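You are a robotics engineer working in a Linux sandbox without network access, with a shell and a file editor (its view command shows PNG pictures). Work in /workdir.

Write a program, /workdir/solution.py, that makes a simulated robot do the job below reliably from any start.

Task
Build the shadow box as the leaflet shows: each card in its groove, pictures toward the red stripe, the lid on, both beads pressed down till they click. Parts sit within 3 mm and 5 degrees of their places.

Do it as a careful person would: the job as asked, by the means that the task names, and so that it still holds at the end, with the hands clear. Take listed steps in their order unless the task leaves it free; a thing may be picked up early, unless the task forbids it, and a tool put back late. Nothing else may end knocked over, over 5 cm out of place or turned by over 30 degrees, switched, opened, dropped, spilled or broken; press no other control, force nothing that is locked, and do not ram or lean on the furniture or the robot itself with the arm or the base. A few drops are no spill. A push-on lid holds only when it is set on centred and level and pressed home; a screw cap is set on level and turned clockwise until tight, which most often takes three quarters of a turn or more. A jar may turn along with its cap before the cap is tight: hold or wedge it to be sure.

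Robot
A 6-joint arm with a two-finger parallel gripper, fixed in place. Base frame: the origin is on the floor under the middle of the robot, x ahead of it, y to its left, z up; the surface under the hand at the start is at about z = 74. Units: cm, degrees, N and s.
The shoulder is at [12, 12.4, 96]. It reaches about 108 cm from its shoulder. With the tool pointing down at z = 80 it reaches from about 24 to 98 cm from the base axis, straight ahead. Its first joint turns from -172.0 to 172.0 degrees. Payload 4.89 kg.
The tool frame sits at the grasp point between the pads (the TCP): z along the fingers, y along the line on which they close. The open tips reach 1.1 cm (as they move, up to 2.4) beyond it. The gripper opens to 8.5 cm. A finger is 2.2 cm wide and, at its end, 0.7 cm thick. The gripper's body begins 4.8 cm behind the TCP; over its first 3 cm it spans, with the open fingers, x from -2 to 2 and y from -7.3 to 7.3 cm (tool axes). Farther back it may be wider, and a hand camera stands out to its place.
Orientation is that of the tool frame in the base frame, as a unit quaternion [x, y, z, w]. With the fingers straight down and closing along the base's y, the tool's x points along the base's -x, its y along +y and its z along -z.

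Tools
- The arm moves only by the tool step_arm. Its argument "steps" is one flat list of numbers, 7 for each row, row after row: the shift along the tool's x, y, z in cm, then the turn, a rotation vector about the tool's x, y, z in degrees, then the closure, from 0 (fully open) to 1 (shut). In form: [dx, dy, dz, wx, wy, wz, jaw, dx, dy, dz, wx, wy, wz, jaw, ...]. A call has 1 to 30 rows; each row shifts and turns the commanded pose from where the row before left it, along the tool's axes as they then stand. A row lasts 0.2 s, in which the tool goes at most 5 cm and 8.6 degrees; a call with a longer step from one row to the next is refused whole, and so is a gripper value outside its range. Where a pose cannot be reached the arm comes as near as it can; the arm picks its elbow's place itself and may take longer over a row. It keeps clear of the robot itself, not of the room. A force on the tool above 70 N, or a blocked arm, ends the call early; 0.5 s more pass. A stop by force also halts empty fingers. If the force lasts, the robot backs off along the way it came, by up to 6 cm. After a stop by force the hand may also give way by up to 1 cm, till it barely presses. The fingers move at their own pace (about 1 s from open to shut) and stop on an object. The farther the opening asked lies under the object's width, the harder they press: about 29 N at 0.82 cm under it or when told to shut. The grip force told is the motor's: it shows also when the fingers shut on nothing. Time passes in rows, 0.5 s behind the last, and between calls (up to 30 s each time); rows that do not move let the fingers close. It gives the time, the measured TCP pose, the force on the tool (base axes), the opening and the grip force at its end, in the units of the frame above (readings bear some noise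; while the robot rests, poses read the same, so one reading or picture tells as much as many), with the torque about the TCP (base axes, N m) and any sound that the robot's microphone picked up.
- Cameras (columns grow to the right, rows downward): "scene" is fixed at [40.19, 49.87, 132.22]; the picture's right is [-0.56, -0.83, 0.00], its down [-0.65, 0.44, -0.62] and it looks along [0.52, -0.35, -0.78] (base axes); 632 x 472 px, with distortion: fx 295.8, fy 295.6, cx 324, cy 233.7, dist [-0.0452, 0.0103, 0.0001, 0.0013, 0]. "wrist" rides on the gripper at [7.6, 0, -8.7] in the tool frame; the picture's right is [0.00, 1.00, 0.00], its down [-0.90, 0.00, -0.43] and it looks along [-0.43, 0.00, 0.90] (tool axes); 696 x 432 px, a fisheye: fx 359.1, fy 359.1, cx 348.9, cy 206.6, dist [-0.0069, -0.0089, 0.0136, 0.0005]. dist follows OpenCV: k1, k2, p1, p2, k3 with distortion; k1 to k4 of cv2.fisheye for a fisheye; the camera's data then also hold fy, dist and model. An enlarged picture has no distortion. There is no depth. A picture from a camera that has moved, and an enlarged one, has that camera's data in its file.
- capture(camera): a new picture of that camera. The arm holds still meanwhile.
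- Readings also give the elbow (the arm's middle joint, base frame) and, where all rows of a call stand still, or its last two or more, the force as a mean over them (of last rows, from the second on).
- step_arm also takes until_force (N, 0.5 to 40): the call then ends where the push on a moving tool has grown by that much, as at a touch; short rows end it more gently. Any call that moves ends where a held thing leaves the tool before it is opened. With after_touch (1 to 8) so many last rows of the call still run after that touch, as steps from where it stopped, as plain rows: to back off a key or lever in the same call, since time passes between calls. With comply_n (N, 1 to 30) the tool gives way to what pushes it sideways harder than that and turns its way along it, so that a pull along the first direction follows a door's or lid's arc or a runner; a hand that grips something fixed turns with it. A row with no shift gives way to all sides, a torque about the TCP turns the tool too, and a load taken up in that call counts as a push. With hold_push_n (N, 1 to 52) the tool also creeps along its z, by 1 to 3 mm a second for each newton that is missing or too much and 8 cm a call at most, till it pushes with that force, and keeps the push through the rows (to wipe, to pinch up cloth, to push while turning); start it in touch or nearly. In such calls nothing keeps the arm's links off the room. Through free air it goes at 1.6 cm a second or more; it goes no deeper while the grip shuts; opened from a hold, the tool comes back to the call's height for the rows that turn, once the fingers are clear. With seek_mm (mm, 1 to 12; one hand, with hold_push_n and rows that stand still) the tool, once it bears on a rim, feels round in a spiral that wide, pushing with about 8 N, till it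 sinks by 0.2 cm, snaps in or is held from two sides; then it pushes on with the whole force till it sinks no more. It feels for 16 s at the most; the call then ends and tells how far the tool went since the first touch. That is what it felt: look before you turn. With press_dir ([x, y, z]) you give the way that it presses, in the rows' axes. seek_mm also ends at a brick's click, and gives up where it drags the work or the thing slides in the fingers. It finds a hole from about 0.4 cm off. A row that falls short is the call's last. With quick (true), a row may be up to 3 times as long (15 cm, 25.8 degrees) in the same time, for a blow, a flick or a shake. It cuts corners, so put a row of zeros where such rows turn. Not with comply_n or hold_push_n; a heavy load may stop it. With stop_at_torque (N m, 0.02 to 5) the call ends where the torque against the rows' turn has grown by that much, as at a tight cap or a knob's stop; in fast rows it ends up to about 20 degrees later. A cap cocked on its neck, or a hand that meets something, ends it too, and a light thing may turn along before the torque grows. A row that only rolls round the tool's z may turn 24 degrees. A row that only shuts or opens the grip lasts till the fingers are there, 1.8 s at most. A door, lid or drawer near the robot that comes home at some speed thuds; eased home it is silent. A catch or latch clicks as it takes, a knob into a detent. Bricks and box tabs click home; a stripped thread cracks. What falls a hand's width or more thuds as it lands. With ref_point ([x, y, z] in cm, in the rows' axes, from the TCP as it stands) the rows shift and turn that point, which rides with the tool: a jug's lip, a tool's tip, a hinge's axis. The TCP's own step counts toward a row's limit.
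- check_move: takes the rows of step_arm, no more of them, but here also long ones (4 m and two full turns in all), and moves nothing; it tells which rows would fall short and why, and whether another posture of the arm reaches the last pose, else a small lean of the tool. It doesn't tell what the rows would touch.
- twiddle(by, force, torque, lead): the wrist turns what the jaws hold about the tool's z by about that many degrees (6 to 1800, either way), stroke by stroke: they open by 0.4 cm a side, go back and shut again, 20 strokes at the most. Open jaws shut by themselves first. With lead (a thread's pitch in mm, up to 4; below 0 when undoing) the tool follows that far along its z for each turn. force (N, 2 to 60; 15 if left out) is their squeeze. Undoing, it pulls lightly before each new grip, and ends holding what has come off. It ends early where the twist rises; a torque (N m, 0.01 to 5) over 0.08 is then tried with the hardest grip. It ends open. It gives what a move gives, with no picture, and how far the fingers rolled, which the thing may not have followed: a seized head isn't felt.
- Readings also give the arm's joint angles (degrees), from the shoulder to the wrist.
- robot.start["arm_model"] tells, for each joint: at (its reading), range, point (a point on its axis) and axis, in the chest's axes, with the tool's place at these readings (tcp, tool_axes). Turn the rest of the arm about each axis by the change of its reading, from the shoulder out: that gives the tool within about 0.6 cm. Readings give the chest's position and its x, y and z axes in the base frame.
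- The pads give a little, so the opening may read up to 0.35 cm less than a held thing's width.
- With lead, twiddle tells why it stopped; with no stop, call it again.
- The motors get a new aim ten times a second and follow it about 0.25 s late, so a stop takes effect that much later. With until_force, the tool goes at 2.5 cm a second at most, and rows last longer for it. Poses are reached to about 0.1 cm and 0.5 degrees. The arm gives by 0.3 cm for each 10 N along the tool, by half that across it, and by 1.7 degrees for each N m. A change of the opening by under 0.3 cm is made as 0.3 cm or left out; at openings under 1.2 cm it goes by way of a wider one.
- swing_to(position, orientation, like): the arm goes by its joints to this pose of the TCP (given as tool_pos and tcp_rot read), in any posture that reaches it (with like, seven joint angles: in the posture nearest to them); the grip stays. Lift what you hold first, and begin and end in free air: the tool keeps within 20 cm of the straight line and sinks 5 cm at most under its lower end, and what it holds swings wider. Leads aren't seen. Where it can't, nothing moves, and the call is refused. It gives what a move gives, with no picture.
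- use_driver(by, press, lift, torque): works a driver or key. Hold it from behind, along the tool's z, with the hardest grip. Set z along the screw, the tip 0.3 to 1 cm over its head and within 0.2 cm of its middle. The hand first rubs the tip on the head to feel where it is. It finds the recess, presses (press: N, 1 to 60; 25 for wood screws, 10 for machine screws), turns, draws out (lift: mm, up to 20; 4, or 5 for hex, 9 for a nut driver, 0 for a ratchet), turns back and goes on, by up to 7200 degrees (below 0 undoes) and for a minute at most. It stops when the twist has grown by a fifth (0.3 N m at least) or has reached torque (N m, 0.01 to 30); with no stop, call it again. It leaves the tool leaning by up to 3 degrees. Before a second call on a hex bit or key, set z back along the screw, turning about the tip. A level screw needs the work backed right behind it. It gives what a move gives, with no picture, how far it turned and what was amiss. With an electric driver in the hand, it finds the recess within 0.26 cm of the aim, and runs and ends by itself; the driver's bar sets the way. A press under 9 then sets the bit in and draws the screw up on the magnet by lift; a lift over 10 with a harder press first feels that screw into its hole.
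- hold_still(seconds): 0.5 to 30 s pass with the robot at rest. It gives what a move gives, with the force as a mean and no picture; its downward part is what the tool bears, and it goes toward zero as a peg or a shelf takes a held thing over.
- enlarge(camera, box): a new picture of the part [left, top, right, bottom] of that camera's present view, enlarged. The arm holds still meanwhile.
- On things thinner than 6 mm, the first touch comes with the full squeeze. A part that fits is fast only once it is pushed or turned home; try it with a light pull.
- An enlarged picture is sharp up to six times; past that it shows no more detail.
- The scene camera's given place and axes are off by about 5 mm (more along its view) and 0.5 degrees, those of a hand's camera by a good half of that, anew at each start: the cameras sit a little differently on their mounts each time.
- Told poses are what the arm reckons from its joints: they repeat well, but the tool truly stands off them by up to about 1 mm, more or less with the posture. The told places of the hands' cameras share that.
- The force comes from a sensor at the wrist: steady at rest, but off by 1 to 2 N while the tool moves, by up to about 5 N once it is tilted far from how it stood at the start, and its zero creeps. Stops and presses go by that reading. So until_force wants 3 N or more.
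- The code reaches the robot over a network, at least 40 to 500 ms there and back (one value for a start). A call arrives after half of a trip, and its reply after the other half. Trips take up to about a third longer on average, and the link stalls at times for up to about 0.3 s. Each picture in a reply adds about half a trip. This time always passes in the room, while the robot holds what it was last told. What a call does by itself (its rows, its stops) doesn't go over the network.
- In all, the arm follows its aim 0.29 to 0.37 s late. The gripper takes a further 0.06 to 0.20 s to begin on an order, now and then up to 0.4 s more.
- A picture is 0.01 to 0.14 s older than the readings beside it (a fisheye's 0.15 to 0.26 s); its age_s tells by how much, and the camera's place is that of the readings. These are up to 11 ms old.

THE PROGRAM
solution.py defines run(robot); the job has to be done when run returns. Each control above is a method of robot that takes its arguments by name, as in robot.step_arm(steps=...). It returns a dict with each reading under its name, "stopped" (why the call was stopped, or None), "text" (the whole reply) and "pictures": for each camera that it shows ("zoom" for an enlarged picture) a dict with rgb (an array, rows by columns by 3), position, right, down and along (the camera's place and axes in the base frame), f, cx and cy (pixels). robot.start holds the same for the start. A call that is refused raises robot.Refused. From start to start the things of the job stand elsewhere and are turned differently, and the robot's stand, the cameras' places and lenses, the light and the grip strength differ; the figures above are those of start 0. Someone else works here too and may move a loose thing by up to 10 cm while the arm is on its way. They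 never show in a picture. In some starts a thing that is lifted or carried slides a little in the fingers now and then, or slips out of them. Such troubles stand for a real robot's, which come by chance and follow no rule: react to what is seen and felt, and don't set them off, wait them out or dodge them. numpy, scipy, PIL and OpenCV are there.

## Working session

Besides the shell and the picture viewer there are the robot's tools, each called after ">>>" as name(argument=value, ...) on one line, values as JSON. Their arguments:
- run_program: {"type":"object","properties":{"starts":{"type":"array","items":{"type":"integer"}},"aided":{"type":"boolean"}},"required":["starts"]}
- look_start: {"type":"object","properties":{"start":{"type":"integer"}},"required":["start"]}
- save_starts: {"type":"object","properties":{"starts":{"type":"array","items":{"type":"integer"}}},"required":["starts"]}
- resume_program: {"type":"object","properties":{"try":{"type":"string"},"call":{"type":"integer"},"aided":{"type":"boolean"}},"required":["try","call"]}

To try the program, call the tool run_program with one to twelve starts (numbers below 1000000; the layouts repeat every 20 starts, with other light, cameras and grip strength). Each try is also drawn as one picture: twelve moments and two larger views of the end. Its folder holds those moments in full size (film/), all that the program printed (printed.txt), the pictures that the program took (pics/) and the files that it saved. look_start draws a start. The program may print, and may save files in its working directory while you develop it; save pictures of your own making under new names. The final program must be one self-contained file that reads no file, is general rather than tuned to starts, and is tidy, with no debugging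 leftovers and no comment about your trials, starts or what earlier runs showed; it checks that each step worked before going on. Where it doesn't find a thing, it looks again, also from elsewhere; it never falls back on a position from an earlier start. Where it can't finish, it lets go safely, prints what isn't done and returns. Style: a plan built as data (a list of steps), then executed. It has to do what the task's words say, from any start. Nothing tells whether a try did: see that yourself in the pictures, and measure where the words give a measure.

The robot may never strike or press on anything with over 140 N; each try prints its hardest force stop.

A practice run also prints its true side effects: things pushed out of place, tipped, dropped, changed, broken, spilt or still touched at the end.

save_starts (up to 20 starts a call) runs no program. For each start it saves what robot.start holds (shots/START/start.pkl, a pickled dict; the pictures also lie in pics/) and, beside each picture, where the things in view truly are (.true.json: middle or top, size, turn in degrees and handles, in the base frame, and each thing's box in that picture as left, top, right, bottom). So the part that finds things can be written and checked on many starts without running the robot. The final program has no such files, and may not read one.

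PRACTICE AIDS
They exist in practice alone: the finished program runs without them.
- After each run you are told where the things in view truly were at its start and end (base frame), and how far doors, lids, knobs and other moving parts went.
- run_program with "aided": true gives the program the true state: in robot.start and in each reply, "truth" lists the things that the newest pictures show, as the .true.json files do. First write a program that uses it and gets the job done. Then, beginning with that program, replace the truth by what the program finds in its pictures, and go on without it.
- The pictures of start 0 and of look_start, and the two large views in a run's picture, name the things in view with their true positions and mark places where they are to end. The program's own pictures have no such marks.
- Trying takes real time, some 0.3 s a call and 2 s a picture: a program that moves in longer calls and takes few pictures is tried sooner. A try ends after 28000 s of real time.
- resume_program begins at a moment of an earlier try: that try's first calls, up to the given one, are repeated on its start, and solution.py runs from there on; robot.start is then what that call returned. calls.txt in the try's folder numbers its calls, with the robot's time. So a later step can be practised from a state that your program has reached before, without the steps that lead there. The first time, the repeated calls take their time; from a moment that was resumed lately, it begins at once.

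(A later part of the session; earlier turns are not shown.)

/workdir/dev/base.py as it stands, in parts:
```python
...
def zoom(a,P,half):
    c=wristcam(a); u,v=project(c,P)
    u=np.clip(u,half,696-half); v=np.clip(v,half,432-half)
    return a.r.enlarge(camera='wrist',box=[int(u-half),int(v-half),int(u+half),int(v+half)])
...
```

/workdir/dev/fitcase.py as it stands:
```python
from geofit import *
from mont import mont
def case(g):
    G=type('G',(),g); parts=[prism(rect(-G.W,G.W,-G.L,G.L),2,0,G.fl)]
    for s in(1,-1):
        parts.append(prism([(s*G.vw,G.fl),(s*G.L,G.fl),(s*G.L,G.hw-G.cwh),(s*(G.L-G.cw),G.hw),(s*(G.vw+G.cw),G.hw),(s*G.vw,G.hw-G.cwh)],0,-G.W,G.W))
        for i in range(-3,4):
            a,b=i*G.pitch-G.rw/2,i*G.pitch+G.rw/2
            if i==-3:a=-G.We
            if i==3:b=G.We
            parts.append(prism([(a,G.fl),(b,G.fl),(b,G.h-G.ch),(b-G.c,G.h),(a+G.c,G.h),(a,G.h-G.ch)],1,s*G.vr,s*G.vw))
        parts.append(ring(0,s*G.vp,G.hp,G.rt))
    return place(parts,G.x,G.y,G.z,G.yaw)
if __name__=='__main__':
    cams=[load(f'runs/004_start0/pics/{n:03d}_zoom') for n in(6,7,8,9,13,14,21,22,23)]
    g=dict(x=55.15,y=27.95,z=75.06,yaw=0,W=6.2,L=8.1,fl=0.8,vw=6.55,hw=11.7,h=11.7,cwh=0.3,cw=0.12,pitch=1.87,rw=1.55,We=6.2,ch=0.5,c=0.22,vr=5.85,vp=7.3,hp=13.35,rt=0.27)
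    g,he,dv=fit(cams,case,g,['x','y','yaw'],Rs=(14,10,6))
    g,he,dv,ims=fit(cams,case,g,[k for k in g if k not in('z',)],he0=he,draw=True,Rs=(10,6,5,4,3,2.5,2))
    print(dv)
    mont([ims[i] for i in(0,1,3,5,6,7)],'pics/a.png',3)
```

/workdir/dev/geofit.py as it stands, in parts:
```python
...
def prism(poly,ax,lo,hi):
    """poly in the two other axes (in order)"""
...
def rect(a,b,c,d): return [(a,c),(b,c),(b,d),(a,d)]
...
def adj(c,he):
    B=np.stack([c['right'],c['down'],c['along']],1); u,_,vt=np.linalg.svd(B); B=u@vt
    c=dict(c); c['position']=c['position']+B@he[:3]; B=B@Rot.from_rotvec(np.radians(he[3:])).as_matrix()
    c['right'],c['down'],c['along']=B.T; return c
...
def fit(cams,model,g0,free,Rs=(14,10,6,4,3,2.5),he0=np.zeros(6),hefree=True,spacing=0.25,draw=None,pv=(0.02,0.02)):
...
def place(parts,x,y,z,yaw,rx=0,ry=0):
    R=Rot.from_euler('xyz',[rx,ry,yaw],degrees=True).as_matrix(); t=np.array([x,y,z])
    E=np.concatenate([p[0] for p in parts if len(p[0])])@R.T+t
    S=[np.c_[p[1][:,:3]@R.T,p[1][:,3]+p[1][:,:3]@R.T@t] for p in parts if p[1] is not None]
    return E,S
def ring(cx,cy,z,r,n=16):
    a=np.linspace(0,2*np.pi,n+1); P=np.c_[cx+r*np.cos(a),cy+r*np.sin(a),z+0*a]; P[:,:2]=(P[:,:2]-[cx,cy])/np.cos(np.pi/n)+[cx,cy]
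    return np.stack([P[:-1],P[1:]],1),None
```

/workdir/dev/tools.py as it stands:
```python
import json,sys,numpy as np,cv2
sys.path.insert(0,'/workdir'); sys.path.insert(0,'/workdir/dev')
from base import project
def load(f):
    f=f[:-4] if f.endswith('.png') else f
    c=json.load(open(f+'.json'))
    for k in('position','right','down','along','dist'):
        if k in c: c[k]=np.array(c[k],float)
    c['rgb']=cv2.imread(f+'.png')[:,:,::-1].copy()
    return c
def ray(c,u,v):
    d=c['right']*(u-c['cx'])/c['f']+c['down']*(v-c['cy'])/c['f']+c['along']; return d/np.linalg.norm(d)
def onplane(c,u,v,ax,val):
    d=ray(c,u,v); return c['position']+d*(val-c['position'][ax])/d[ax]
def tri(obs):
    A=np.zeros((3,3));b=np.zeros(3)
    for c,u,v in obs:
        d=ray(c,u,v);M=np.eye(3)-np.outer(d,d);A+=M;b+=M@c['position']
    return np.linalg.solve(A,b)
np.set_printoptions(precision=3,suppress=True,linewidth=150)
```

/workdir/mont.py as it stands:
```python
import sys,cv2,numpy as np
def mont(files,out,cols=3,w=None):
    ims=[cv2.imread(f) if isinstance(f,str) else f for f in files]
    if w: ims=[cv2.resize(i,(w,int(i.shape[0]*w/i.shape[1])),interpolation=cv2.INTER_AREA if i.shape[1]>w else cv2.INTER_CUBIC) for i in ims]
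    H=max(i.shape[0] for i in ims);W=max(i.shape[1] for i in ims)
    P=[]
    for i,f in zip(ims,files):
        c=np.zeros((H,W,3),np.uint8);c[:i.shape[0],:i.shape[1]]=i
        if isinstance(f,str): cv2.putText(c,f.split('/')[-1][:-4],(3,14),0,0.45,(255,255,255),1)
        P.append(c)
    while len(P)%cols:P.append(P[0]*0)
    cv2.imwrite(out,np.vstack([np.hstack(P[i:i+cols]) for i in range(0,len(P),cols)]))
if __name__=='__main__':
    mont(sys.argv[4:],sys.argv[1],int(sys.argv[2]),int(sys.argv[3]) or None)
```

View /workdir/pics/a.png

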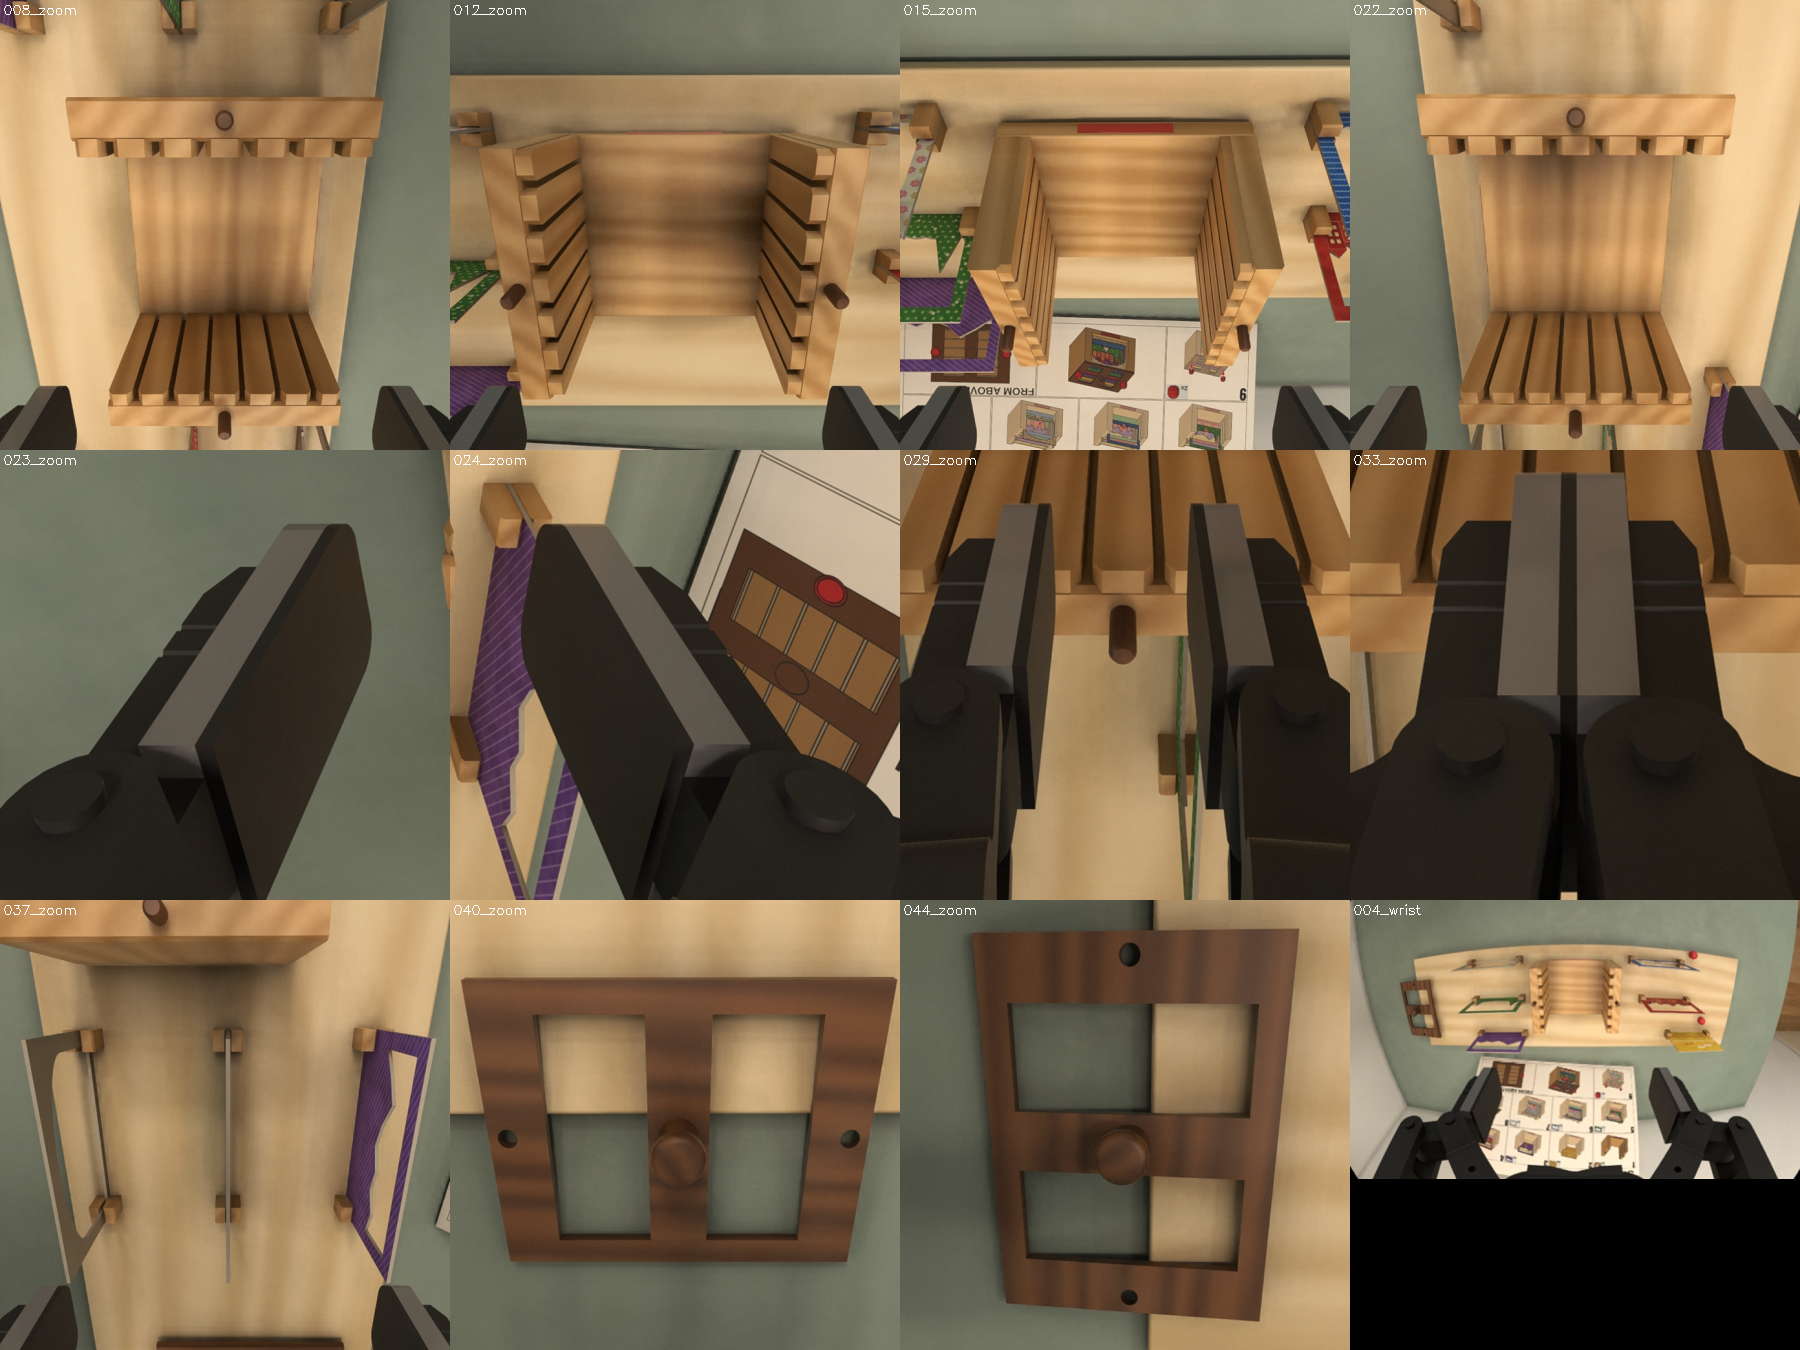

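```bash
cd /workdir; cat > dev/fit2.py <<'E'
from geofit import *
from fitcase import case
from mont import mont
import glob,pickle
from base import down
TR={0:(55,28,0,(65.2,-10.3,-160)),4:(65,8,0,(75.1,-34.7,12)),9:(58.69,-33.23,-45,(38,-61,-45)),11:(55,33,0,(59.4,-10.1,0))}
def lid(g):
    G=type('G',(),g); t=G.t
    solids=[prism(rect(a,b,c,d),2,0,t)[1] for a,b,c,d in[(-G.L,G.L,G.w,G.W),(-G.L,G.L,-G.W,-G.w),(-G.L,-G.b,-G.W,G.W),(G.b,G.L,-G.W,G.W),(-G.a,G.a,-G.W,G.W)]]
    parts=[(np.zeros((0,2,3)),s) for s in solids]
    for r in(rect(-G.L,G.L,-G.W,G.W),rect(G.a,G.b,-G.w,G.w),rect(-G.b,-G.a,-G.w,G.w)): parts.append((prism(r,2,0,t)[0],None))
    parts+=[ring(G.hp,0,t,G.hr),ring(-G.hp,0,t,G.hr)]
    parts.append((np.zeros((0,2,3)),prism([(1.1*np.cos(a),1.1*np.sin(a)) for a in np.arange(8)*np.pi/4],2,0,3.1)[1]))
    return place(parts,G.x,G.y,G.z,G.yaw,G.rx,G.ry)
if __name__=='__main__':
  out={}
  for s,(x,y,yaw,l) in TR.items():
    cams=[load(f) for f in sorted(glob.glob(f'runs/006_start{s}/pics/*zoom.png'))]
    g=dict(x=x,y=y,z=75.06,yaw=yaw,W=6.2,L=8.1,fl=1.5,vw=6.5,hw=11.7,h=11.7,cwh=0.25,cw=0.15,pitch=1.9,rw=1.6,We=6.15,ch=0.4,c=0.25,vr=5.87,vp=7.3,hp=13.35,rt=0.25)
    g,he,dv=fit(cams[:4],case,g,['x','y','z','yaw'],Rs=(14,10,6,4),spacing=0.4)
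    g,he,dv=fit(cams[:4],case,g,list(g),he0=he,Rs=(4,3,2.5,2),spacing=0.4); print(dv)
    out[s]=(g,he)
    gl=dict(x=l[0],y=l[1],z=75.06,yaw=l[2],rx=0,ry=0,L=8.1,W=6.2,t=0.6,w=4.9,a=1.25,b=5.6,hp=7.3,hr=0.42)
    if s in(0,9):
        gl,_,_,ims=fit(cams[-2:],lid,gl,list(gl),he0=he,hefree=False,draw=True,Rs=(14,10,6,4,3,2),spacing=0.2); mont(ims,f'pics/lid{s}.png',2)
  pickle.dump(out,open('dev/fit2.pkl','wb'))
E
time python3 dev/fit2.py
```

```text
{'x': 55.015, 'y': 28.015, 'z': 75.117, 'yaw': 0.028} he [-0.176  0.038 -0.037  0.258  0.148 -0.162]
{'x': 55.018, 'y': 28.013, 'z': 75.128, 'yaw': 0.057, 'W': 6.205, 'L': 8.109, 'fl': 1.494, 'vw': 6.484, 'hw': 11.729, 'h': 11.697, 'cwh': 0.237, 'cw': 0.15, 'pitch': 1.902, 'rw': 1.603, 'We': 6.161, 'ch': 0.38, 'c': 0.254, 'vr': 5.883, 'vp': 7.307, 'hp': 13.32, 'rt': 0.245} he [-0.183  0.049 -0.081  0.252  0.162 -0.187]
[[ 0.003 -0.007  0.019  0.008  0.    -0.003]
 [-0.007  0.006 -0.01  -0.005 -0.009  0.001]
 [ 0.003 -0.003  0.002  0.001  0.002 -0.003]
 [ 0.001  0.003 -0.011 -0.003  0.007  0.003]]
{'x': 65.192, 'y': -10.27, 'z': 75.216, 'yaw': -159.723, 'rx': -0.101, 'ry': 0.013, 'L': 8.082, 'W': 6.188, 't': 0.577, 'w': 4.985, 'a': 1.299, 'b': 5.581, 'hp': 7.279, 'hr': 0.406} he [-0.183  0.049 -0.081  0.252  0.162 -0.187]
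{'x': 65.11, 'y': 7.981, 'z': 75.19, 'yaw': -0.053} he [-0.024 -0.08  -0.261 -0.08  -0.021 -0.103]
{'x': 65.109, 'y': 7.982, 'z': 75.063, 'yaw': -0.042, 'W': 6.163, 'L': 8.052, 'fl': 1.643, 'vw': 6.437, 'hw': 11.814, 'h': 11.779, 'cwh': 0.231, 'cw': 0.15, 'pitch': 1.889, 'rw': 1.6, 'We': 6.117, 'ch': 0.382, 'c': 0.255, 'vr': 5.844, 'vp': 7.254, 'hp': 13.392, 'rt': 0.244} he [-0.025 -0.104 -0.109 -0.083 -0.017 -0.119]
[[ 0.001 -0.003 -0.009  0.001 -0.001 -0.   ]
 [ 0.002  0.008 -0.    -0.004  0.001  0.003]
 [ 0.004 -0.003  0.002 -0.001  0.002 -0.   ]
 [-0.007 -0.003  0.006  0.003 -0.002 -0.003]]
{'x': 58.747, 'y': -33.174, 'z': 75.095, 'yaw': -44.962} he [ 0.016  0.363  0.127 -0.049 -0.213 -0.27 ]
{'x': 58.748, 'y': -33.176, 'z': 74.958, 'yaw': -44.947, 'W': 6.203, 'L': 8.107, 'fl': 1.635, 'vw': 6.482, 'hw': 11.886, 'h': 11.848, 'cwh': 0.237, 'cw': 0.15, 'pitch': 1.902, 'rw': 1.606, 'We': 6.16, 'ch': 0.377, 'c': 0.255, 'vr': 5.883, 'vp': 7.306, 'hp': 13.473, 'rt': 0.246} he [ 0.016  0.377  0.083 -0.05  -0.213 -0.285]
[[ 0.002 -0.01  -0.003  0.006 -0.001  0.001]
 [ 0.006  0.013  0.006 -0.007 -0.003 -0.003]
 [ 0.004 -0.001 -0.     0.     0.002 -0.001]
 [-0.012  0.    -0.002  0.     0.001  0.002]]
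{'x': 38.134, 'y': -60.889, 'z': 75.133, 'yaw': -44.924, 'rx': 0.098, 'ry': 0.023, 'L': 8.104, 'W': 6.205, 't': 0.544, 'w': 4.991, 'a': 1.303, 'b': 5.592, 'hp': 7.297, 'hr': 0.406} he [ 0.016  0.377  0.083 -0.05  -0.213 -0.285]
{'x': 54.916, 'y': 33.001, 'z': 75.107, 'yaw': -0.04} he [ 0.046 -0.03  -0.293 -0.227 -0.084  0.074]
{'x': 54.917, 'y': 33.003, 'z': 75.153, 'yaw': -0.082, 'W': 6.161, 'L': 8.055, 'fl': 1.455, 'vw': 6.442, 'hw': 11.646, 'h': 11.613, 'cwh': 0.239, 'cw': 0.149, 'pitch': 1.89, 'rw': 1.594, 'We': 6.121, 'ch': 0.376, 'c': 0.253, 'vr': 5.846, 'vp': 7.259, 'hp': 13.227, 'rt': 0.244} he [ 0.056 -0.061 -0.152 -0.253 -0.109  0.104]
[[-0.007 -0.004 -0.014 -0.001 -0.015  0.001]
 [ 0.006  0.008 -0.01  -0.005  0.008 -0.002]
 [ 0.012 -0.004  0.003 -0.     0.007  0.002]
 [-0.01  -0.001  0.02   0.005 -0.001 -0.   ]]
real	1m17.086s
user	1m45.900s
sys	0m0.219s
```

```bash
cd /workdir
cat > /tmp/t.py <<'E'
import sys; sys.path.insert(0,'/workdir/dev')
from geofit import *
import glob,pickle
out=pickle.load(open('dev/fit2.pkl','rb'))
from scipy.spatial.transform import Rotation as Rot
for s in(0,4,9,11):
    Z=[l for l in open(f'runs/006_start{s}/log.txt') if l[0]=='Z']; fs=sorted(glob.glob(f'runs/006_start{s}/pics/*zoom.png'))
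    for l,f in list(zip(Z,fs))[:4]:
        p,q=[np.array(eval('['+x.split(']')[0]+']')) for x in l.split('[')[1:3]]; R=Rot.from_quat(q).as_matrix(); c=load(f)
        print(s,R.T@(c['position']-p),R.T@c['along'],R.T@c['right'], np.degrees(np.arctan2(-(R.T@c['along'])[0],(R.T@c['along'])[2])))
a=np.radians(25.4)
def toolcam(f,he):
    c=load(f); c['position']=np.array([7.6,0,-8.7]); c['right']=np.array([0,1.,0]); c['down']=np.array([-np.cos(a),0,-np.sin(a)]); c['along']=np.array([-np.sin(a),0,np.cos(a)]); return adj(c,he)
fs=sorted(glob.glob('runs/006_start11/pics/*zoom.png')); he=out[11][1]; k=696/450
c=toolcam(fs[7],he)
for u,v in[(1514,473),(1625,473),(1561,475),(1576,475),(1498,695),(1640,695),(1560,695),(1577,695),(1457,521),(1681,521),(1442,548),(1697,548)]: print('shut',onplane(c,(u-1350)*k,(v-450)*k,0,1.1),onplane(c,(u-1350)*k,(v-450)*k,0,0.75))
c=toolcam(fs[6],he)
for u,v in[(1004,504),(1051,504),(967,665),(1025,665),(1190,504),(1238,504),(1217,665),(1274,665)]: print('2.04',onplane(c,(u-900)*k,(v-450)*k,0,1.1))
c=toolcam(fs[4],he)
for u,v in[(285,525),(350,525),(139,745),(211,745)]: print('open',onplane(c,(u)*k,(v-450)*k,0,1.1))
E
python3 /tmp/t.py; python3 -c "
import cv2,numpy as np
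ims=[]
for s,b in((3,(400,0,600,200)),(15,(240,0,440,220)),(16,(430,0,632,260)),(18,None)):
    im=cv2.imread(f'/workdir/shots/{s}/pics/000_scene.png')
    if b: ims.append(cv2.resize(im[b[1]:b[3],b[0]:b[2]],None,fx=2.5,fy=2.5,interpolation=cv2.INTER_CUBIC))
import sys; sys.path.insert(0,'/workdir')
from mont import mont
mont(ims,'/workdir/pics/a.png',3)"
```

```text
0 [ 7.632 -0.078 -8.669] [-0.431  0.003  0.902] [ 0.002  1.    -0.003] 25.518484767602192
0 [ 7.573 -0.012 -8.645] [-0.429  0.001  0.903] [ 0.001  1.    -0.001] 25.410193412608574
0 [ 7.594 -0.011 -8.654] [-0.43   0.001  0.903] [ 0.  1. -0.] 25.471663218641268
0 [ 7.584  0.061 -8.679] [-0.429 -0.001  0.903] [-0.001  1.     0.001] 25.407378191814164
4 [ 7.582 -0.034 -8.699] [-0.429 -0.     0.903] [-0.001  1.    -0.   ] 25.42862881891365
4 [ 7.58   0.036 -8.7  ] [-0.429 -0.001  0.904] [-0.001  1.     0.   ] 25.378102850871958
4 [ 7.559  0.002 -8.643] [-0.429  0.     0.904] [0.001 1.    0.   ] 25.374788726649196
4 [ 7.64   0.041 -8.69 ] [-0.431 -0.     0.902] [-0.  1.  0.] 25.519511254996832
9 [ 7.624 -0.027 -8.654] [-0.431 -0.     0.902] [0. 1. 0.] 25.551686685199154
9 [ 7.638 -0.002 -8.668] [-0.429  0.002  0.903] [-0.     1.    -0.002] 25.427781871858365
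9 [ 7.618  0.051 -8.658] [-0.429 -0.001  0.903] [-0.002  1.    -0.   ] 25.429680716066606
9 [ 7.697  0.042 -8.646] [-0.431  0.     0.902] [-0.  1. -0.] 25.525747528267875
11 [ 7.605  0.025 -8.689] [-0.429  0.002  0.903] [-0.001  1.    -0.003] 25.42013216224709
11 [ 7.695  0.023 -8.669] [-0.43  -0.002  0.903] [-0.002  1.     0.001] 25.454056945501364
11 [ 7.687  0.01  -8.705] [-0.429 -0.002  0.903] [-0.001  1.     0.002] 25.418861832263975
11 [ 7.648 -0.031 -8.711] [-0.429 -0.002  0.903] [-0.001  1.     0.002] 25.422836842904697
shut [ 1.1   -0.556  2.106] [ 0.75  -0.588  2.683]
shut [1.1   0.588 2.102] [0.75  0.616 2.679]
shut [ 1.1   -0.071  2.065] [ 0.75  -0.078  2.64 ]
shut [1.1   0.083 2.064] [0.75  0.084 2.639]
shut [ 1.1   -0.539 -1.243] [ 0.75  -0.571 -0.843]
shut [ 1.1    0.576 -1.245] [ 0.75   0.604 -0.845]
shut [ 1.1   -0.052 -1.244] [ 0.75  -0.058 -0.843]
shut [ 1.1    0.081 -1.244] [ 0.75   0.083 -0.844]
shut [ 1.1   -1.069  1.218] [ 0.75  -1.128  1.748]
shut [1.1   1.094 1.212] [0.75  1.149 1.742]
shut [ 1.1   -1.171  0.765] [ 0.75  -1.236  1.271]
shut [1.1   1.207 0.759] [0.75  1.268 1.265]
2.04 [ 1.1   -1.629  2.116]
2.04 [ 1.1   -0.967  2.114]
2.04 [ 1.1   -1.633 -1.213]
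2.04 [ 1.1   -1.008 -1.214]
2.04 [1.1   0.991 2.108]
2.04 [1.1   1.667 2.106]
2.04 [ 1.1    1.058 -1.218]
2.04 [ 1.1    1.671 -1.219]
open [ 1.1   -4.849  0.819]
open [ 1.1   -4.08   0.817]
open [ 1.1   -4.846 -2.526]
open [ 1.1   -4.217 -2.527]
```

View /workdir/pics/a.png

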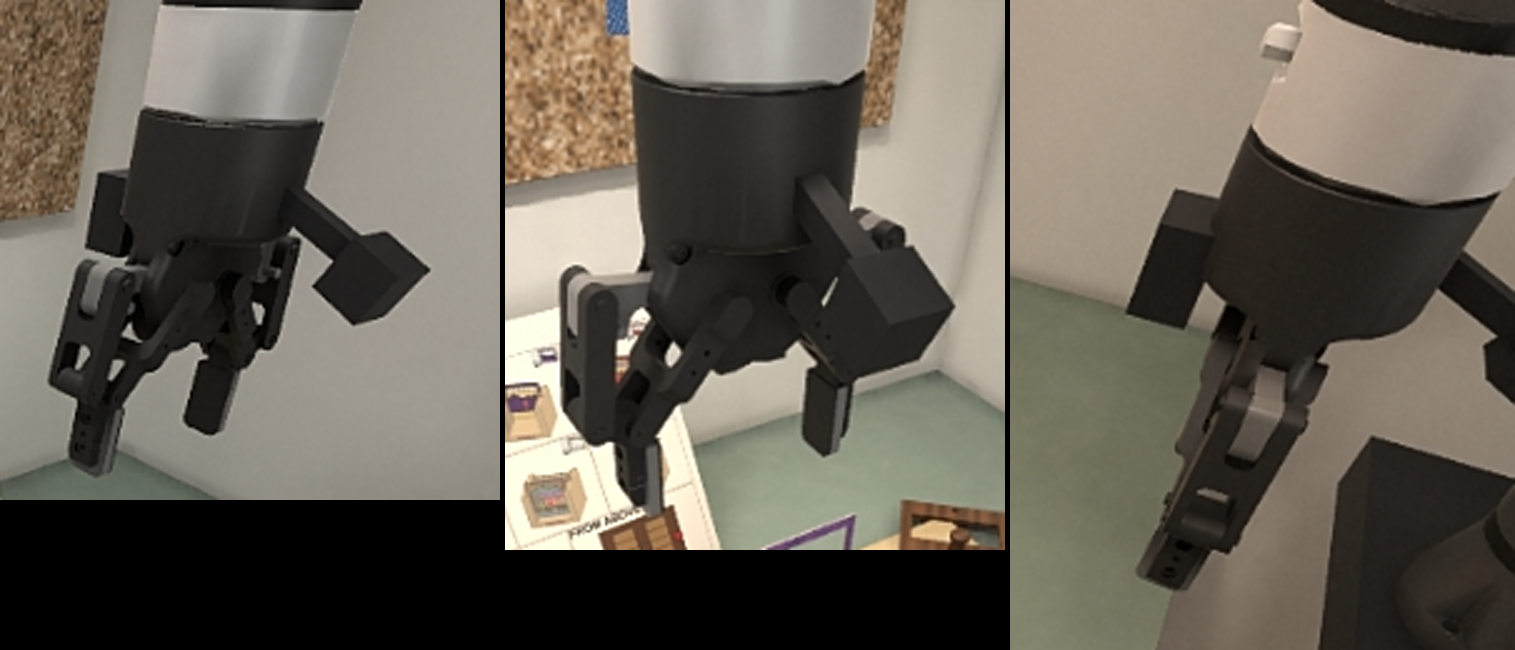

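```bash
cd /workdir
mkdir -p src; cat > src/10_geometry.py <<'E'
# ---------------------------------------------------------------- poses and shapes

def shift(x=0.0, y=0.0, z=0.0):
    T = np.eye(4)
    T[:3, 3] = x, y, z
    return T


def nudge(v):
    """The pose of a shift v[:3] and a rotation vector v[3:6] in degrees."""
    T = shift(*v[:3])
    T[:3, :3] = cv2.Rodrigues(np.radians(np.asarray(v[3:6], float)))[0]
    return T


def spin(axis, degrees):
    return nudge(degrees * np.eye(6)[3 + "xyz".index(axis)])


def step_between(A, B):
    """The six numbers v with A @ nudge(v) == B."""
    D = inv(A) @ B
    return np.r_[D[:3, 3], Rotation.from_matrix(D[:3, :3]).as_rotvec(degrees=True)]


def carry(T, points):
    return np.asarray(points, float) @ T[:3, :3].T + T[:3, 3]


def framed(axes, position):
    """The pose with these three axes, made exactly square."""
    u, _, vt = np.linalg.svd(np.transpose(axes))
    T = shift(*position)
    T[:3, :3] = u @ vt
    return T


def pointing_down(heading, lean=0.0):
    """Fingers down and the camera's side toward `heading`; the hand leans to that side by `lean`."""
    return spin("z", heading) @ spin("x", 180) @ spin("y", -lean)


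def heading_of(T):
    return np.degrees(np.arctan2(T[1, 0], T[0, 0]))


def tilt_of(T):
    return np.degrees(np.arccos(np.clip(T[2, 2], -1, 1)))


def prism(outline, axis, low, high):
    """Edges and bounding planes (normal, offset) of a convex outline drawn out along an axis."""
    n = len(outline)
    corners = np.zeros((2, n, 3))
    corners[:, :, [i for i in range(3) if i != axis]] = outline
    corners[:, :, axis] = [[min(low, high)], [max(low, high)]]
    following = np.roll(corners, -1, axis=1)
    edges = np.concatenate([np.stack(corners, 1), np.stack([corners, following], 2).reshape(-1, 2, 3)])
    along = np.eye(3)[axis]
    normals = np.cross(along, following[0] - corners[0])
    normals /= np.linalg.norm(normals, axis=1)[:, None]
    normals *= np.sign(normals[0] @ (corners[0, 0] - corners[0].mean(0)))
    normals = np.vstack([normals, along, -along])
    return edges, np.c_[normals, (corners.reshape(-1, 3) @ normals.T).max(0)]


def block(x0, x1, y0, y1, z0, z1):
    return prism([(x0, y0), (x1, y0), (x1, y1), (x0, y1)], 2, z0, z1)


def ring(x, y, z, radius, n=16):
    a = np.linspace(0, 2 * np.pi, n + 1)
    points = np.c_[np.cos(a), np.sin(a), 0 * a] * radius / np.cos(np.pi / n) + (x, y, z)
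    return np.stack([points[:-1], points[1:]], 1)


def moved_solids(T, solids):
    return [np.c_[s[:, :3] @ T[:3, :3].T, s[:, 3] + s[:, :3] @ T[:3, :3].T @ T[:3, 3]] for s in solids]


def distance_to(solids, points):
    """A lower bound of each point's distance from the nearest solid; below zero inside."""
    return np.min([(points @ s[:, :3].T - s[:, 3]).max(-1) for s in solids], axis=0)


def hidden(points, eye, solids):
    """Which points have one of the solids between them and the eye."""
    covered = np.zeros(len(points), bool)
    for s in solids:
        rate = (eye - points) @ s[:, :3].T
        rate[np.abs(rate) < 1e-9] = 1e-9
        t = -(points @ s[:, :3].T - s[:, 3] + 0.012) / rate
        covered |= np.where(rate < 0, t, 0).max(1) < np.where(rate > 0, t, 1).min(1)
    return covered


class Shape:
    """Points along a thing's edges, and the convex solids that it is made of."""

    def __init__(self, edges, solids, spacing):
        points, tangents = [], []
        for a, b in np.concatenate(edges):
            length = np.linalg.norm(b - a)
            n = max(1, int(length / spacing))
            points.append(a + np.outer((np.arange(n) + 0.5) / n, b - a))
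            tangents.append(np.tile((b - a) / length, (n, 1)))
        self.points, self.tangents, self.solids = np.vstack(points), np.vstack(tangents), solids

    @classmethod
    def of(cls, parts, spacing):
        return cls([p[0] for p in parts], [p[1] for p in parts], spacing)


E
cat > src/00_head.py <<'E'
"""Builds the shadow box: six cards into their grooves, the lid on, both beads pressed home.

Lengths are in cm, angles in degrees, poses are 4 x 4 matrices. The kit's frame has its origin on the
board under the middle of the case, x away from the red stripe, y to the left and z up.
"""
import cv2
import numpy as np
from numpy.linalg import inv
from scipy.spatial.transform import Rotation

# ---------------------------------------------------------------- the kit's and the hand's measures

TABLE_Z = 74.0
BOARD_THICKNESS = 1.1
BOARD = (-9.5, 15.5, -42.0, 42.0)
CASE_HALF = (6.2, 8.1)
CASE_FLOOR, CASE_TOP = 1.5, 11.7
GROOVE_PITCH = 1.9
PEG_Y, PEG_TOP = 7.3, 13.33
CARD_HALF, CARD_HEIGHT, CARD_THICKNESS = 6.4, 10.0, 0.2
STANDS = [(11.5, 29.0), (11.5, -18.0), (2.5, 21.0), (2.5, -18.0), (-6.5, 18.0), (-6.5, -18.0)]
LID_THICKNESS, KNOB_RADIUS, KNOB_TOP = 0.6, 1.1, 3.1
LEAFLET_HALF, LEAFLET_DEPTH, LEAFLET_HEIGHT = 21.0, 19.3, 26.5

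FULL_OPENING = 8.5
TIP = 2.4
CAMERA_PLACE, CAMERA_PITCH = (7.62, 0.0, -8.68), 25.44


class Trouble(Exception):
    """A step didn't work; it may be tried again."""


E
cat > src/20_models.py <<'E'
def case_shape():
    (wide, long), floor, top = CASE_HALF, CASE_FLOOR, CASE_TOP
    parts = [block(-wide, wide, -long, long, 0, floor)]
    for side in (1, -1):
        wall = [(6.48, floor), (long, floor), (long, top - 0.24), (long - 0.15, top), (6.63, top), (6.48, top - 0.24)]
        parts.append(prism([(side * y, z) for y, z in wall], 0, -wide, wide))
        for i in range(-3, 4):
            a, b = np.clip(i * GROOVE_PITCH + np.array([-0.8, 0.8]), -6.15, 6.15)
            rib = [(a, floor), (b, floor), (b, top - 0.38), (b - 0.25, top), (a + 0.25, top), (a, top - 0.38)]
            parts.append(prism(rib, 1, side * 5.88, side * 6.48))
    return Shape.of(parts, 0.35)


def lid_shape():
    (wide, long), top = CASE_HALF, LID_THICKNESS
    edges = [block(-wide, wide, -long, long, 0, top)[0]]
    solids = [block(-wide, wide, -1.3, 1.3, 0, top)[1], block(-1.2, 1.2, -1.2, 1.2, 0, KNOB_TOP)[1]]
    for side in (1, -1):
        edges += [block(-5, 5, side * 1.3, side * 5.6, 0, top)[0], ring(0, side * PEG_Y, top, 0.405)]
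        solids += [block(side * 5, side * wide, -long, long, 0, top)[1],
                   block(-wide, wide, side * 5.6, side * long, 0, top)[1]]
    return Shape(edges, solids, 0.25)


def leaflet_shape():
    """Its origin is the middle of the printed face's lower edge."""
    side = [(0, 0), (LEAFLET_DEPTH, 0), (LEAFLET_DEPTH / 2, LEAFLET_HEIGHT)]
    return Shape.of([prism(side, 1, -LEAFLET_HALF, LEAFLET_HALF)], 0.7)


def pads_shape():
    """The light side faces of the shut pads, in the tool's frame."""
    x, inner, outer, root, end = 1.1, 0.072, 0.565, -1.24, 2.1
    edges = [[(x, side * y, root + 0.1), (x, side * y, end - 0.1)] for side in (1, -1) for y in (inner, outer)]
    edges += [[(x, side * (inner + 0.05), z), (x, side * (outer - 0.05), z)] for side in (1, -1) for z in (root, end)]
    return Shape([np.array(edges)], [], 0.05)


def tip_reach(opening):
    return TIP - 1.3 * (opening / FULL_OPENING) ** 3


def finger_solids(opening):
    """What the fingers hide from the hand's camera, in the tool's frame."""
    half, tip = opening / 2, tip_reach(opening)
    solids = [block(-4, 2.4, -4, 4, -9, -4.3)[1]]
    for side in (1, -1):
        solids += [block(-1.2, 1.2, side * (half - 0.1), side * (half + 1.5), tip - 4.2, tip + 0.1)[1],
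                   block(-2.1, 2.1, side * (half - 1.2), side * (half + 3.4), -8, tip - 3.7)[1]]
    return solids


CASE, LID, LEAFLET, PADS = case_shape(), lid_shape(), leaflet_shape(), pads_shape()
BOARD_SHAPE = Shape.of([block(*BOARD, -BOARD_THICKNESS, 0)], 0.8)
MOUNT = shift(*CAMERA_PLACE) @ spin("y", -CAMERA_PITCH) @ spin("z", 90)


E
cat > src/30_vision.py <<'E'
# ---------------------------------------------------------------- pictures

class View:
    """A picture and its camera. `lens` corrects what is told: shift, turn and focal length in percent."""

    def __init__(self, picture, opening=None, lens=np.zeros(7)):
        self.picture, self.lens = picture, lens
        self.told = framed([picture[k] for k in ("right", "down", "along")], picture["position"])
        self.fingers = [] if opening is None else finger_solids(opening)
        self.log = cv2.GaussianBlur(np.log(picture["rgb"].astype(np.float32) + 20), (0, 0), 0.8)
        self.size = np.array(self.log.shape[1::-1])

    @property
    def pose(self):
        return self.told @ nudge(self.lens)

    @property
    def tool(self):
        return self.told @ inv(MOUNT)

    def pixels(self, points, lens=None):
        """Where points of the base frame show in the picture."""
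        lens, p = self.lens if lens is None else lens, self.picture
        x, y, z = np.moveaxis(carry(inv(self.told @ nudge(lens)), points), -1, 0)
        z = np.maximum(z, 1e-3)
        a, b, d = x / z, y / z, p.get("dist")
        r2 = a * a + b * b + 1e-12
        if d is not None and p["model"] == "fisheye":
            t = np.arctan(np.sqrt(r2))
            k = t * np.polyval([*d[3::-1], 1], t * t) / np.sqrt(r2)
            a, b = a * k, b * k
        elif d is not None:
            k = np.polyval([d[4], d[1], d[0], 1], np.minimum(r2, 3))
            a, b = (a * k + 2 * d[2] * a * b + d[3] * (r2 + 2 * a * a),
                    b * k + 2 * d[3] * a * b + d[2] * (r2 + 2 * b * b))
        gain = 1 + lens[6] / 100
        return np.stack([p["cx"] + gain * p["f"] * a, p["cy"] + gain * p.get("fy", p["f"]) * b], -1)

    def sees(self, points, solids=()):
        """Which points lie in the picture, behind neither the fingers nor the solids."""
        uv = self.pixels(points)
        seen = np.all((uv > 3) & (uv < self.size - 4), axis=1)
        cover = moved_solids(self.tool, self.fingers) + list(solids)
        seen[seen] = ~hidden(points[seen], self.pose[:3, 3], cover)
        return seen

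    def sample(self, uv):
        """The logarithm of the colour at a two-dimensional array of pixel places."""
        return cv2.remap(self.log, uv.astype(np.float32), None, cv2.INTER_LINEAR, borderMode=cv2.BORDER_REPLICATE)

    def edges_near(self, points, tangents, radius):
        """For each point of an edge: the picture's edge beside it, its normal, and whether there is one."""
        uv = self.pixels(points)
        along = self.pixels(points + 0.01 * tangents) - uv
        length = np.linalg.norm(along, axis=1)
        along /= length[:, None] + 1e-12
        normal = along[:, ::-1] * (-1, 1)
        offsets = np.arange(-radius - 1, radius + 1.01, 0.5)
        line = uv[:, None] + offsets[:, None] * normal[:, None]
        profile = np.mean([self.sample(line + t * along[:, None]) for t in (-3, -1.5, 0, 1.5, 3)], axis=0)
        slope = np.linalg.norm(profile[:, 2:] - profile[:, :-2], axis=2)
        before, here, after = slope[:, :-2], slope[:, 1:-1], slope[:, 2:]
        peaks, offsets = np.where((here > before) & (here >= after), here, 0), offsets[2:-2]
        weight = np.minimum(peaks, 0.15) * np.exp(-(offsets / radius) ** 2)
        best = np.arange(len(uv)), weight.argmax(1)
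        fine = 0.25 * (before[best] - after[best]) / np.minimum(before[best] - 2 * here[best] + after[best], -1e-6)
        end_on = length < 0.002 * self.picture["f"] / np.linalg.norm(points - self.told[:3, 3], axis=1)
        return uv + (offsets[best[1]] + fine)[:, None] * normal, normal, (peaks[best] > 0.035) & ~end_on


def solve(residuals, x, prior, spread, steps=4):
    """Gauss-Newton steps that let outliers count little; x is drawn to `prior` by its `spread`."""
    for _ in range(steps):
        r = residuals(x)
        J = np.stack([(residuals(x + d) - r) / 1e-3 for d in 1e-3 * np.eye(len(x))], 1)
        weight, pull = 0.1 / (1 + r * r), 1 / np.square(spread)
        x = x - np.linalg.solve(J.T @ (J * weight[:, None]) + np.diag(pull), J.T @ (r * weight) + pull * (x - prior))
    return x


def fit_edges(terms, spread, radii, lens_of=None, cover=()):
    """Lays shapes on the edges of pictures. A term is (view, shape, the shape's pose as a function of x).

    Returns x and, for each term, the share of its visible points that have an edge right at them.
    """
    x = np.zeros(len(spread))
    lens_of = lens_of or (lambda x: None)
    for radius in radii:
        matches = []
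        for view, shape, pose_of in terms:
            view.lens = view.lens if lens_of(x) is None else lens_of(x)
            T = pose_of(x)
            seen = view.sees(carry(T, shape.points), moved_solids(T, shape.solids) + list(cover))
            if seen.sum() < 8:
                return x, [0.0] * len(terms)
            uv, normal, found = view.edges_near(carry(T, shape.points[seen]), shape.tangents[seen] @ T[:3, :3].T, radius)
            matches.append((view, pose_of, shape.points[seen][found], uv[found], normal[found], seen.sum()))

        def gaps(x):
            return [((view.pixels(carry(pose_of(x), points), lens_of(x)) - uv) * normal).sum(1)
                    for view, pose_of, points, uv, normal, _ in matches]

        x = solve(lambda x: np.concatenate(gaps(x)) * 4 / radius, x, 0, spread, steps=3)
    return x, [np.sum(np.abs(g) < 1) / m[-1] for g, m in zip(gaps(x), matches)]


def fit_pose(views, shape, guess, spread, radii, cover=()):
    """The pose of one shape near a guess, and how well the worst of the views bears it out."""
    def pose_of(x):
        return guess @ nudge(x)
    x, support = fit_edges([(view, shape, pose_of) for view in views], spread, radii, cover=cover)
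    return pose_of(x), min(support)


def match_flat(view, area, reach, cell, headings, feature, patches, cover=()):
    """Searches the plane of the pose `area`, within `reach` (x, y) of it, for a pattern of rectangles.

    A patch is (x0, x1, y0, y1, weight); the weighted means of the feature are summed. Returns score and pose.
    """
    margin = np.abs(np.array(patches)[:, :4]).max() + cell
    half = int((np.hypot(*reach) + margin) / cell)
    n, pad = 2 * half + 1, int(margin / cell)
    grid = np.dstack([*np.meshgrid(*[np.arange(-half, half + 1) * cell] * 2, indexing="ij"), np.zeros((n, n))])
    points = carry(area, grid)
    seen = view.sees(points.reshape(-1, 3), cover).reshape(n, n)
    if not seen.any():
        return 0.0, area
    values = feature(view.sample(view.pixels(points)))
    values = np.where(seen, values - np.median(values[seen]), 0).astype(np.float32)
    inner, best = grid[pad:n - pad, pad:n - pad], (-np.inf, area)
    for heading in headings:
        sums = cv2.integral(cv2.warpAffine(values, cv2.getRotationMatrix2D((half, half), -heading, 1), (n, n)))
        score = 0
        for *bounds, weight in patches:
            i0, i1, j0, j1 = np.round(np.array(bounds) / cell + 0.5).astype(int) + pad
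            window = [[sums[i:i + n - 2 * pad, j:j + n - 2 * pad] for j in (j0, j1)] for i in (i0, i1)]
            score += weight * (window[1][1] - window[1][0] - window[0][1] + window[0][0]) / ((i1 - i0) * (j1 - j0))
        score[np.any(np.abs(carry(spin("z", heading), inner)[..., :2]) > reach, axis=2)] = -np.inf
        at = np.unravel_index(score.argmax(), score.shape)
        if score[at] > best[0]:
            best = score[at], area @ spin("z", heading) @ shift(*inner[at])
    return best


def redness(log):
    return log[..., 0] - log[..., 1]


def find_board(view):
    """The score and the rough pose of the light board on the table; its back is the side away from the robot."""
    x0, x1, y0, y1 = BOARD
    wide = (x1 - x0) / 2
    patches = [(-wide, wide, y0, y1, 1), (-wide - 3, -wide, y0, y1, -0.35), (wide, wide + 3, y0, y1, -0.35),
               (-wide, wide, y0 - 3, y0, -0.15), (-wide, wide, y1, y1 + 3, -0.15)]

    def wood(log):
        return np.minimum(redness(log), np.percentile(redness(view.log), 80)) + 0.15 * log[..., 1].clip(4.5, 5.3)

    area = shift(45, 0, TABLE_Z + BOARD_THICKNESS)
    score, pose = match_flat(view, area, (50, 85), 1.0, np.arange(-90, 90, 2), wood, patches)
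    if pose[:2, 0] @ pose[:2, 3] < 0:
        pose = pose @ spin("z", 180)
    return score, pose @ shift(wide - x1)


def find_leaflet(view, kit):
    """The score and the rough pose of the leaflet's lower edge, behind the board."""
    w = LEAFLET_HALF
    patches = [(0, 2, -w, w, 1), (-2, 0, -w, w, -0.6), (0, 2, -w - 4, -w - 1, -0.2), (0, 2, w + 1, w + 4, -0.2)]
    area = kit @ shift(BOARD[1] + 11, 0, -BOARD_THICKNESS)
    return match_flat(view, area, (9, 30), 0.5, np.arange(-20, 21, 2), lambda log: log[..., 0], patches)


def find_lid(view, area, reach, cover):
    """The score and the rough pose of the dark lid with its two windows."""
    wide, long = CASE_HALF
    patches = [(-5, 5, -1.3, 1.3, 0.2)]
    for s in (1, -1):
        patches += [(*sorted((s * 5, s * wide)), -long, long, 0.2), (-wide, wide, *sorted((s * 5.6, s * long)), 0.2),
                    (-4.6, 4.6, *sorted((s * 1.7, s * 5.2)), -0.25),
                    (*sorted((s * (wide + 0.3), s * (wide + 1.5))), -long, long, -0.125),
                    (-wide, wide, *sorted((s * (long + 0.3), s * (long + 1.5))), -0.125)]

    def dark_wood(log):
        return np.minimum(redness(log), 0.5) - 0.4 * np.maximum(log[..., 1], 3.9)

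    return match_flat(view, area, reach, 0.3, np.arange(-90, 90, 4), dark_wood, patches, cover)


E
cat > build.sh <<'E'
#!/bin/bash
cd /workdir; cat src/*.py > dev/sol.py; cp dev/sol.py solution.py
for f in "$@"; do cat dev/$f.py >> solution.py; done
E
chmod +x build.sh; ./build.sh
cat > dev/t_board.py <<'E'
from tools import *
from sol import *
import pickle,time
def truekit(s):
    for c in('scene','wrist'):
        for t in json.load(open(f'/workdir/shots/{s%20}/pics/000_{c}.true.json'))['things']:
            if t['name'].startswith('green'): return shift(*t['centre'])@spin('z',t['yaw']+90)@shift(-2.5,18,-5)
if __name__=='__main__':
  for s in range(20):
    d=pickle.load(open(f'shots/{s}/start.pkl','rb')); v=View(d['pictures']['scene']); t=time.time()
    sc,K=find_board(v); t=time.time()-t
    K2,sup=fit_pose([v],BOARD_SHAPE,K,[3,3,.01,.01,.01,3],(8,5,3,2))
    sl,L=find_leaflet(v,K2)
    print(s,round(sc,3),step_between(truekit(s),K)[[0,1,5]],step_between(truekit(s),K2)[[0,1,5]],round(sup,2),round(t,2),'leaf',round(sl,2),step_between(truekit(s),L@shift(9.65))[[0,1,5]])
E
python3 dev/t_board.py
```

```text
0 0.137 [-1.  0.  0.] [-0.621  0.353  0.116] 0.82 0.36 leaf 0.35 [32.542 -6.08   0.116]
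1 0.163 [1. 1. 0.] [ 1.477  0.201 -0.134] 0.92 0.45 leaf 0.28 [29.93   6.206  1.866]
2 0.193 [0. 0. 0.] [ 0.181 -0.593 -0.023] 0.72 0.42 leaf 0.3 [31.087  6.552  1.977]
3 0.15 [-1.  1.  0.] [-0.836  0.102 -0.27 ] 0.83 0.32 leaf 0.33 [29.267 -4.083 -8.27 ]
4 0.163 [ 0. -2.  0.] [-0.436 -1.972  0.36 ] 0.86 0.35 leaf 0.32 [ 31.63  -11.177  -3.64 ]
5 0.181 [0. 0. 0.] [-0.074 -0.29  -0.004] 0.91 0.34 leaf 0.31 [31.055  6.401 -4.004]
6 0.195 [1. 0. 0.] [ 1.217 -0.603  0.02 ] 0.99 0.41 leaf 0.3 [31.706  4.05   2.02 ]
7 0.155 [0. 1. 0.] [0.003 0.447 0.081] 0.91 0.43 leaf 0.32 [30.749 -0.717  4.081]
8 0.139 [1. 0. 0.] [ 1.155 -0.697 -0.024] 0.86 0.37 leaf 0.32 [31.023 -3.577 -6.024]
9 0.178 [-0.881 -0.619  1.   ] [-0.677 -0.811  0.259] 0.66 0.47 leaf 0.29 [42.04  -3.766 20.259]
10 0.159 [0. 0. 0.] [ 0.404  0.043 -0.384] 0.93 0.52 leaf 0.47 [45.218 13.329 11.616]
11 0.084 [0. 0. 0.] [-0.223 -0.143 -0.101] 0.73 0.37 leaf 0.42 [42.74  -4.973  7.899]
12 0.138 [0. 0. 0.] [ 0.515 -0.032  0.637] 0.81 0.4 leaf 0.28 [40.406 -6.51  -7.363]
13 0.156 [ 0.63   0.228 -1.   ] [ 0.135 -0.604 -0.383] 0.98 0.43 leaf 0.24 [ 42.697  -2.482 -20.383]
14 0.152 [0. 0. 0.] [ 0.324 -0.833 -0.503] 0.74 0.39 leaf 0.33 [32.942 -4.619 -0.503]
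15 0.093 [0. 0. 0.] [ 0.289 -0.172  0.028] 0.81 0.45 leaf 0.44 [43.71  10.798 20.028]
16 0.137 [1. 0. 0.] [ 1.128 -0.294  0.286] 0.68 0.39 leaf 0.34 [32.155  3.021  2.286]
17 0.177 [ 0. -1.  0.] [ 0.111 -0.215  0.528] 0.98 0.51 leaf 0.3 [ 44.061 -23.335  20.528]
18 0.157 [-1.  0.  0.] [-0.876 -0.272 -0.15 ] 0.66 0.39 leaf 0.3 [ 41.658 -26.975  15.85 ]
19 0.147 [-1.  0.  0.] [-0.443  0.027 -0.278] 0.82 0.5 leaf 0.31 [30.748  8.375 -0.278]
```

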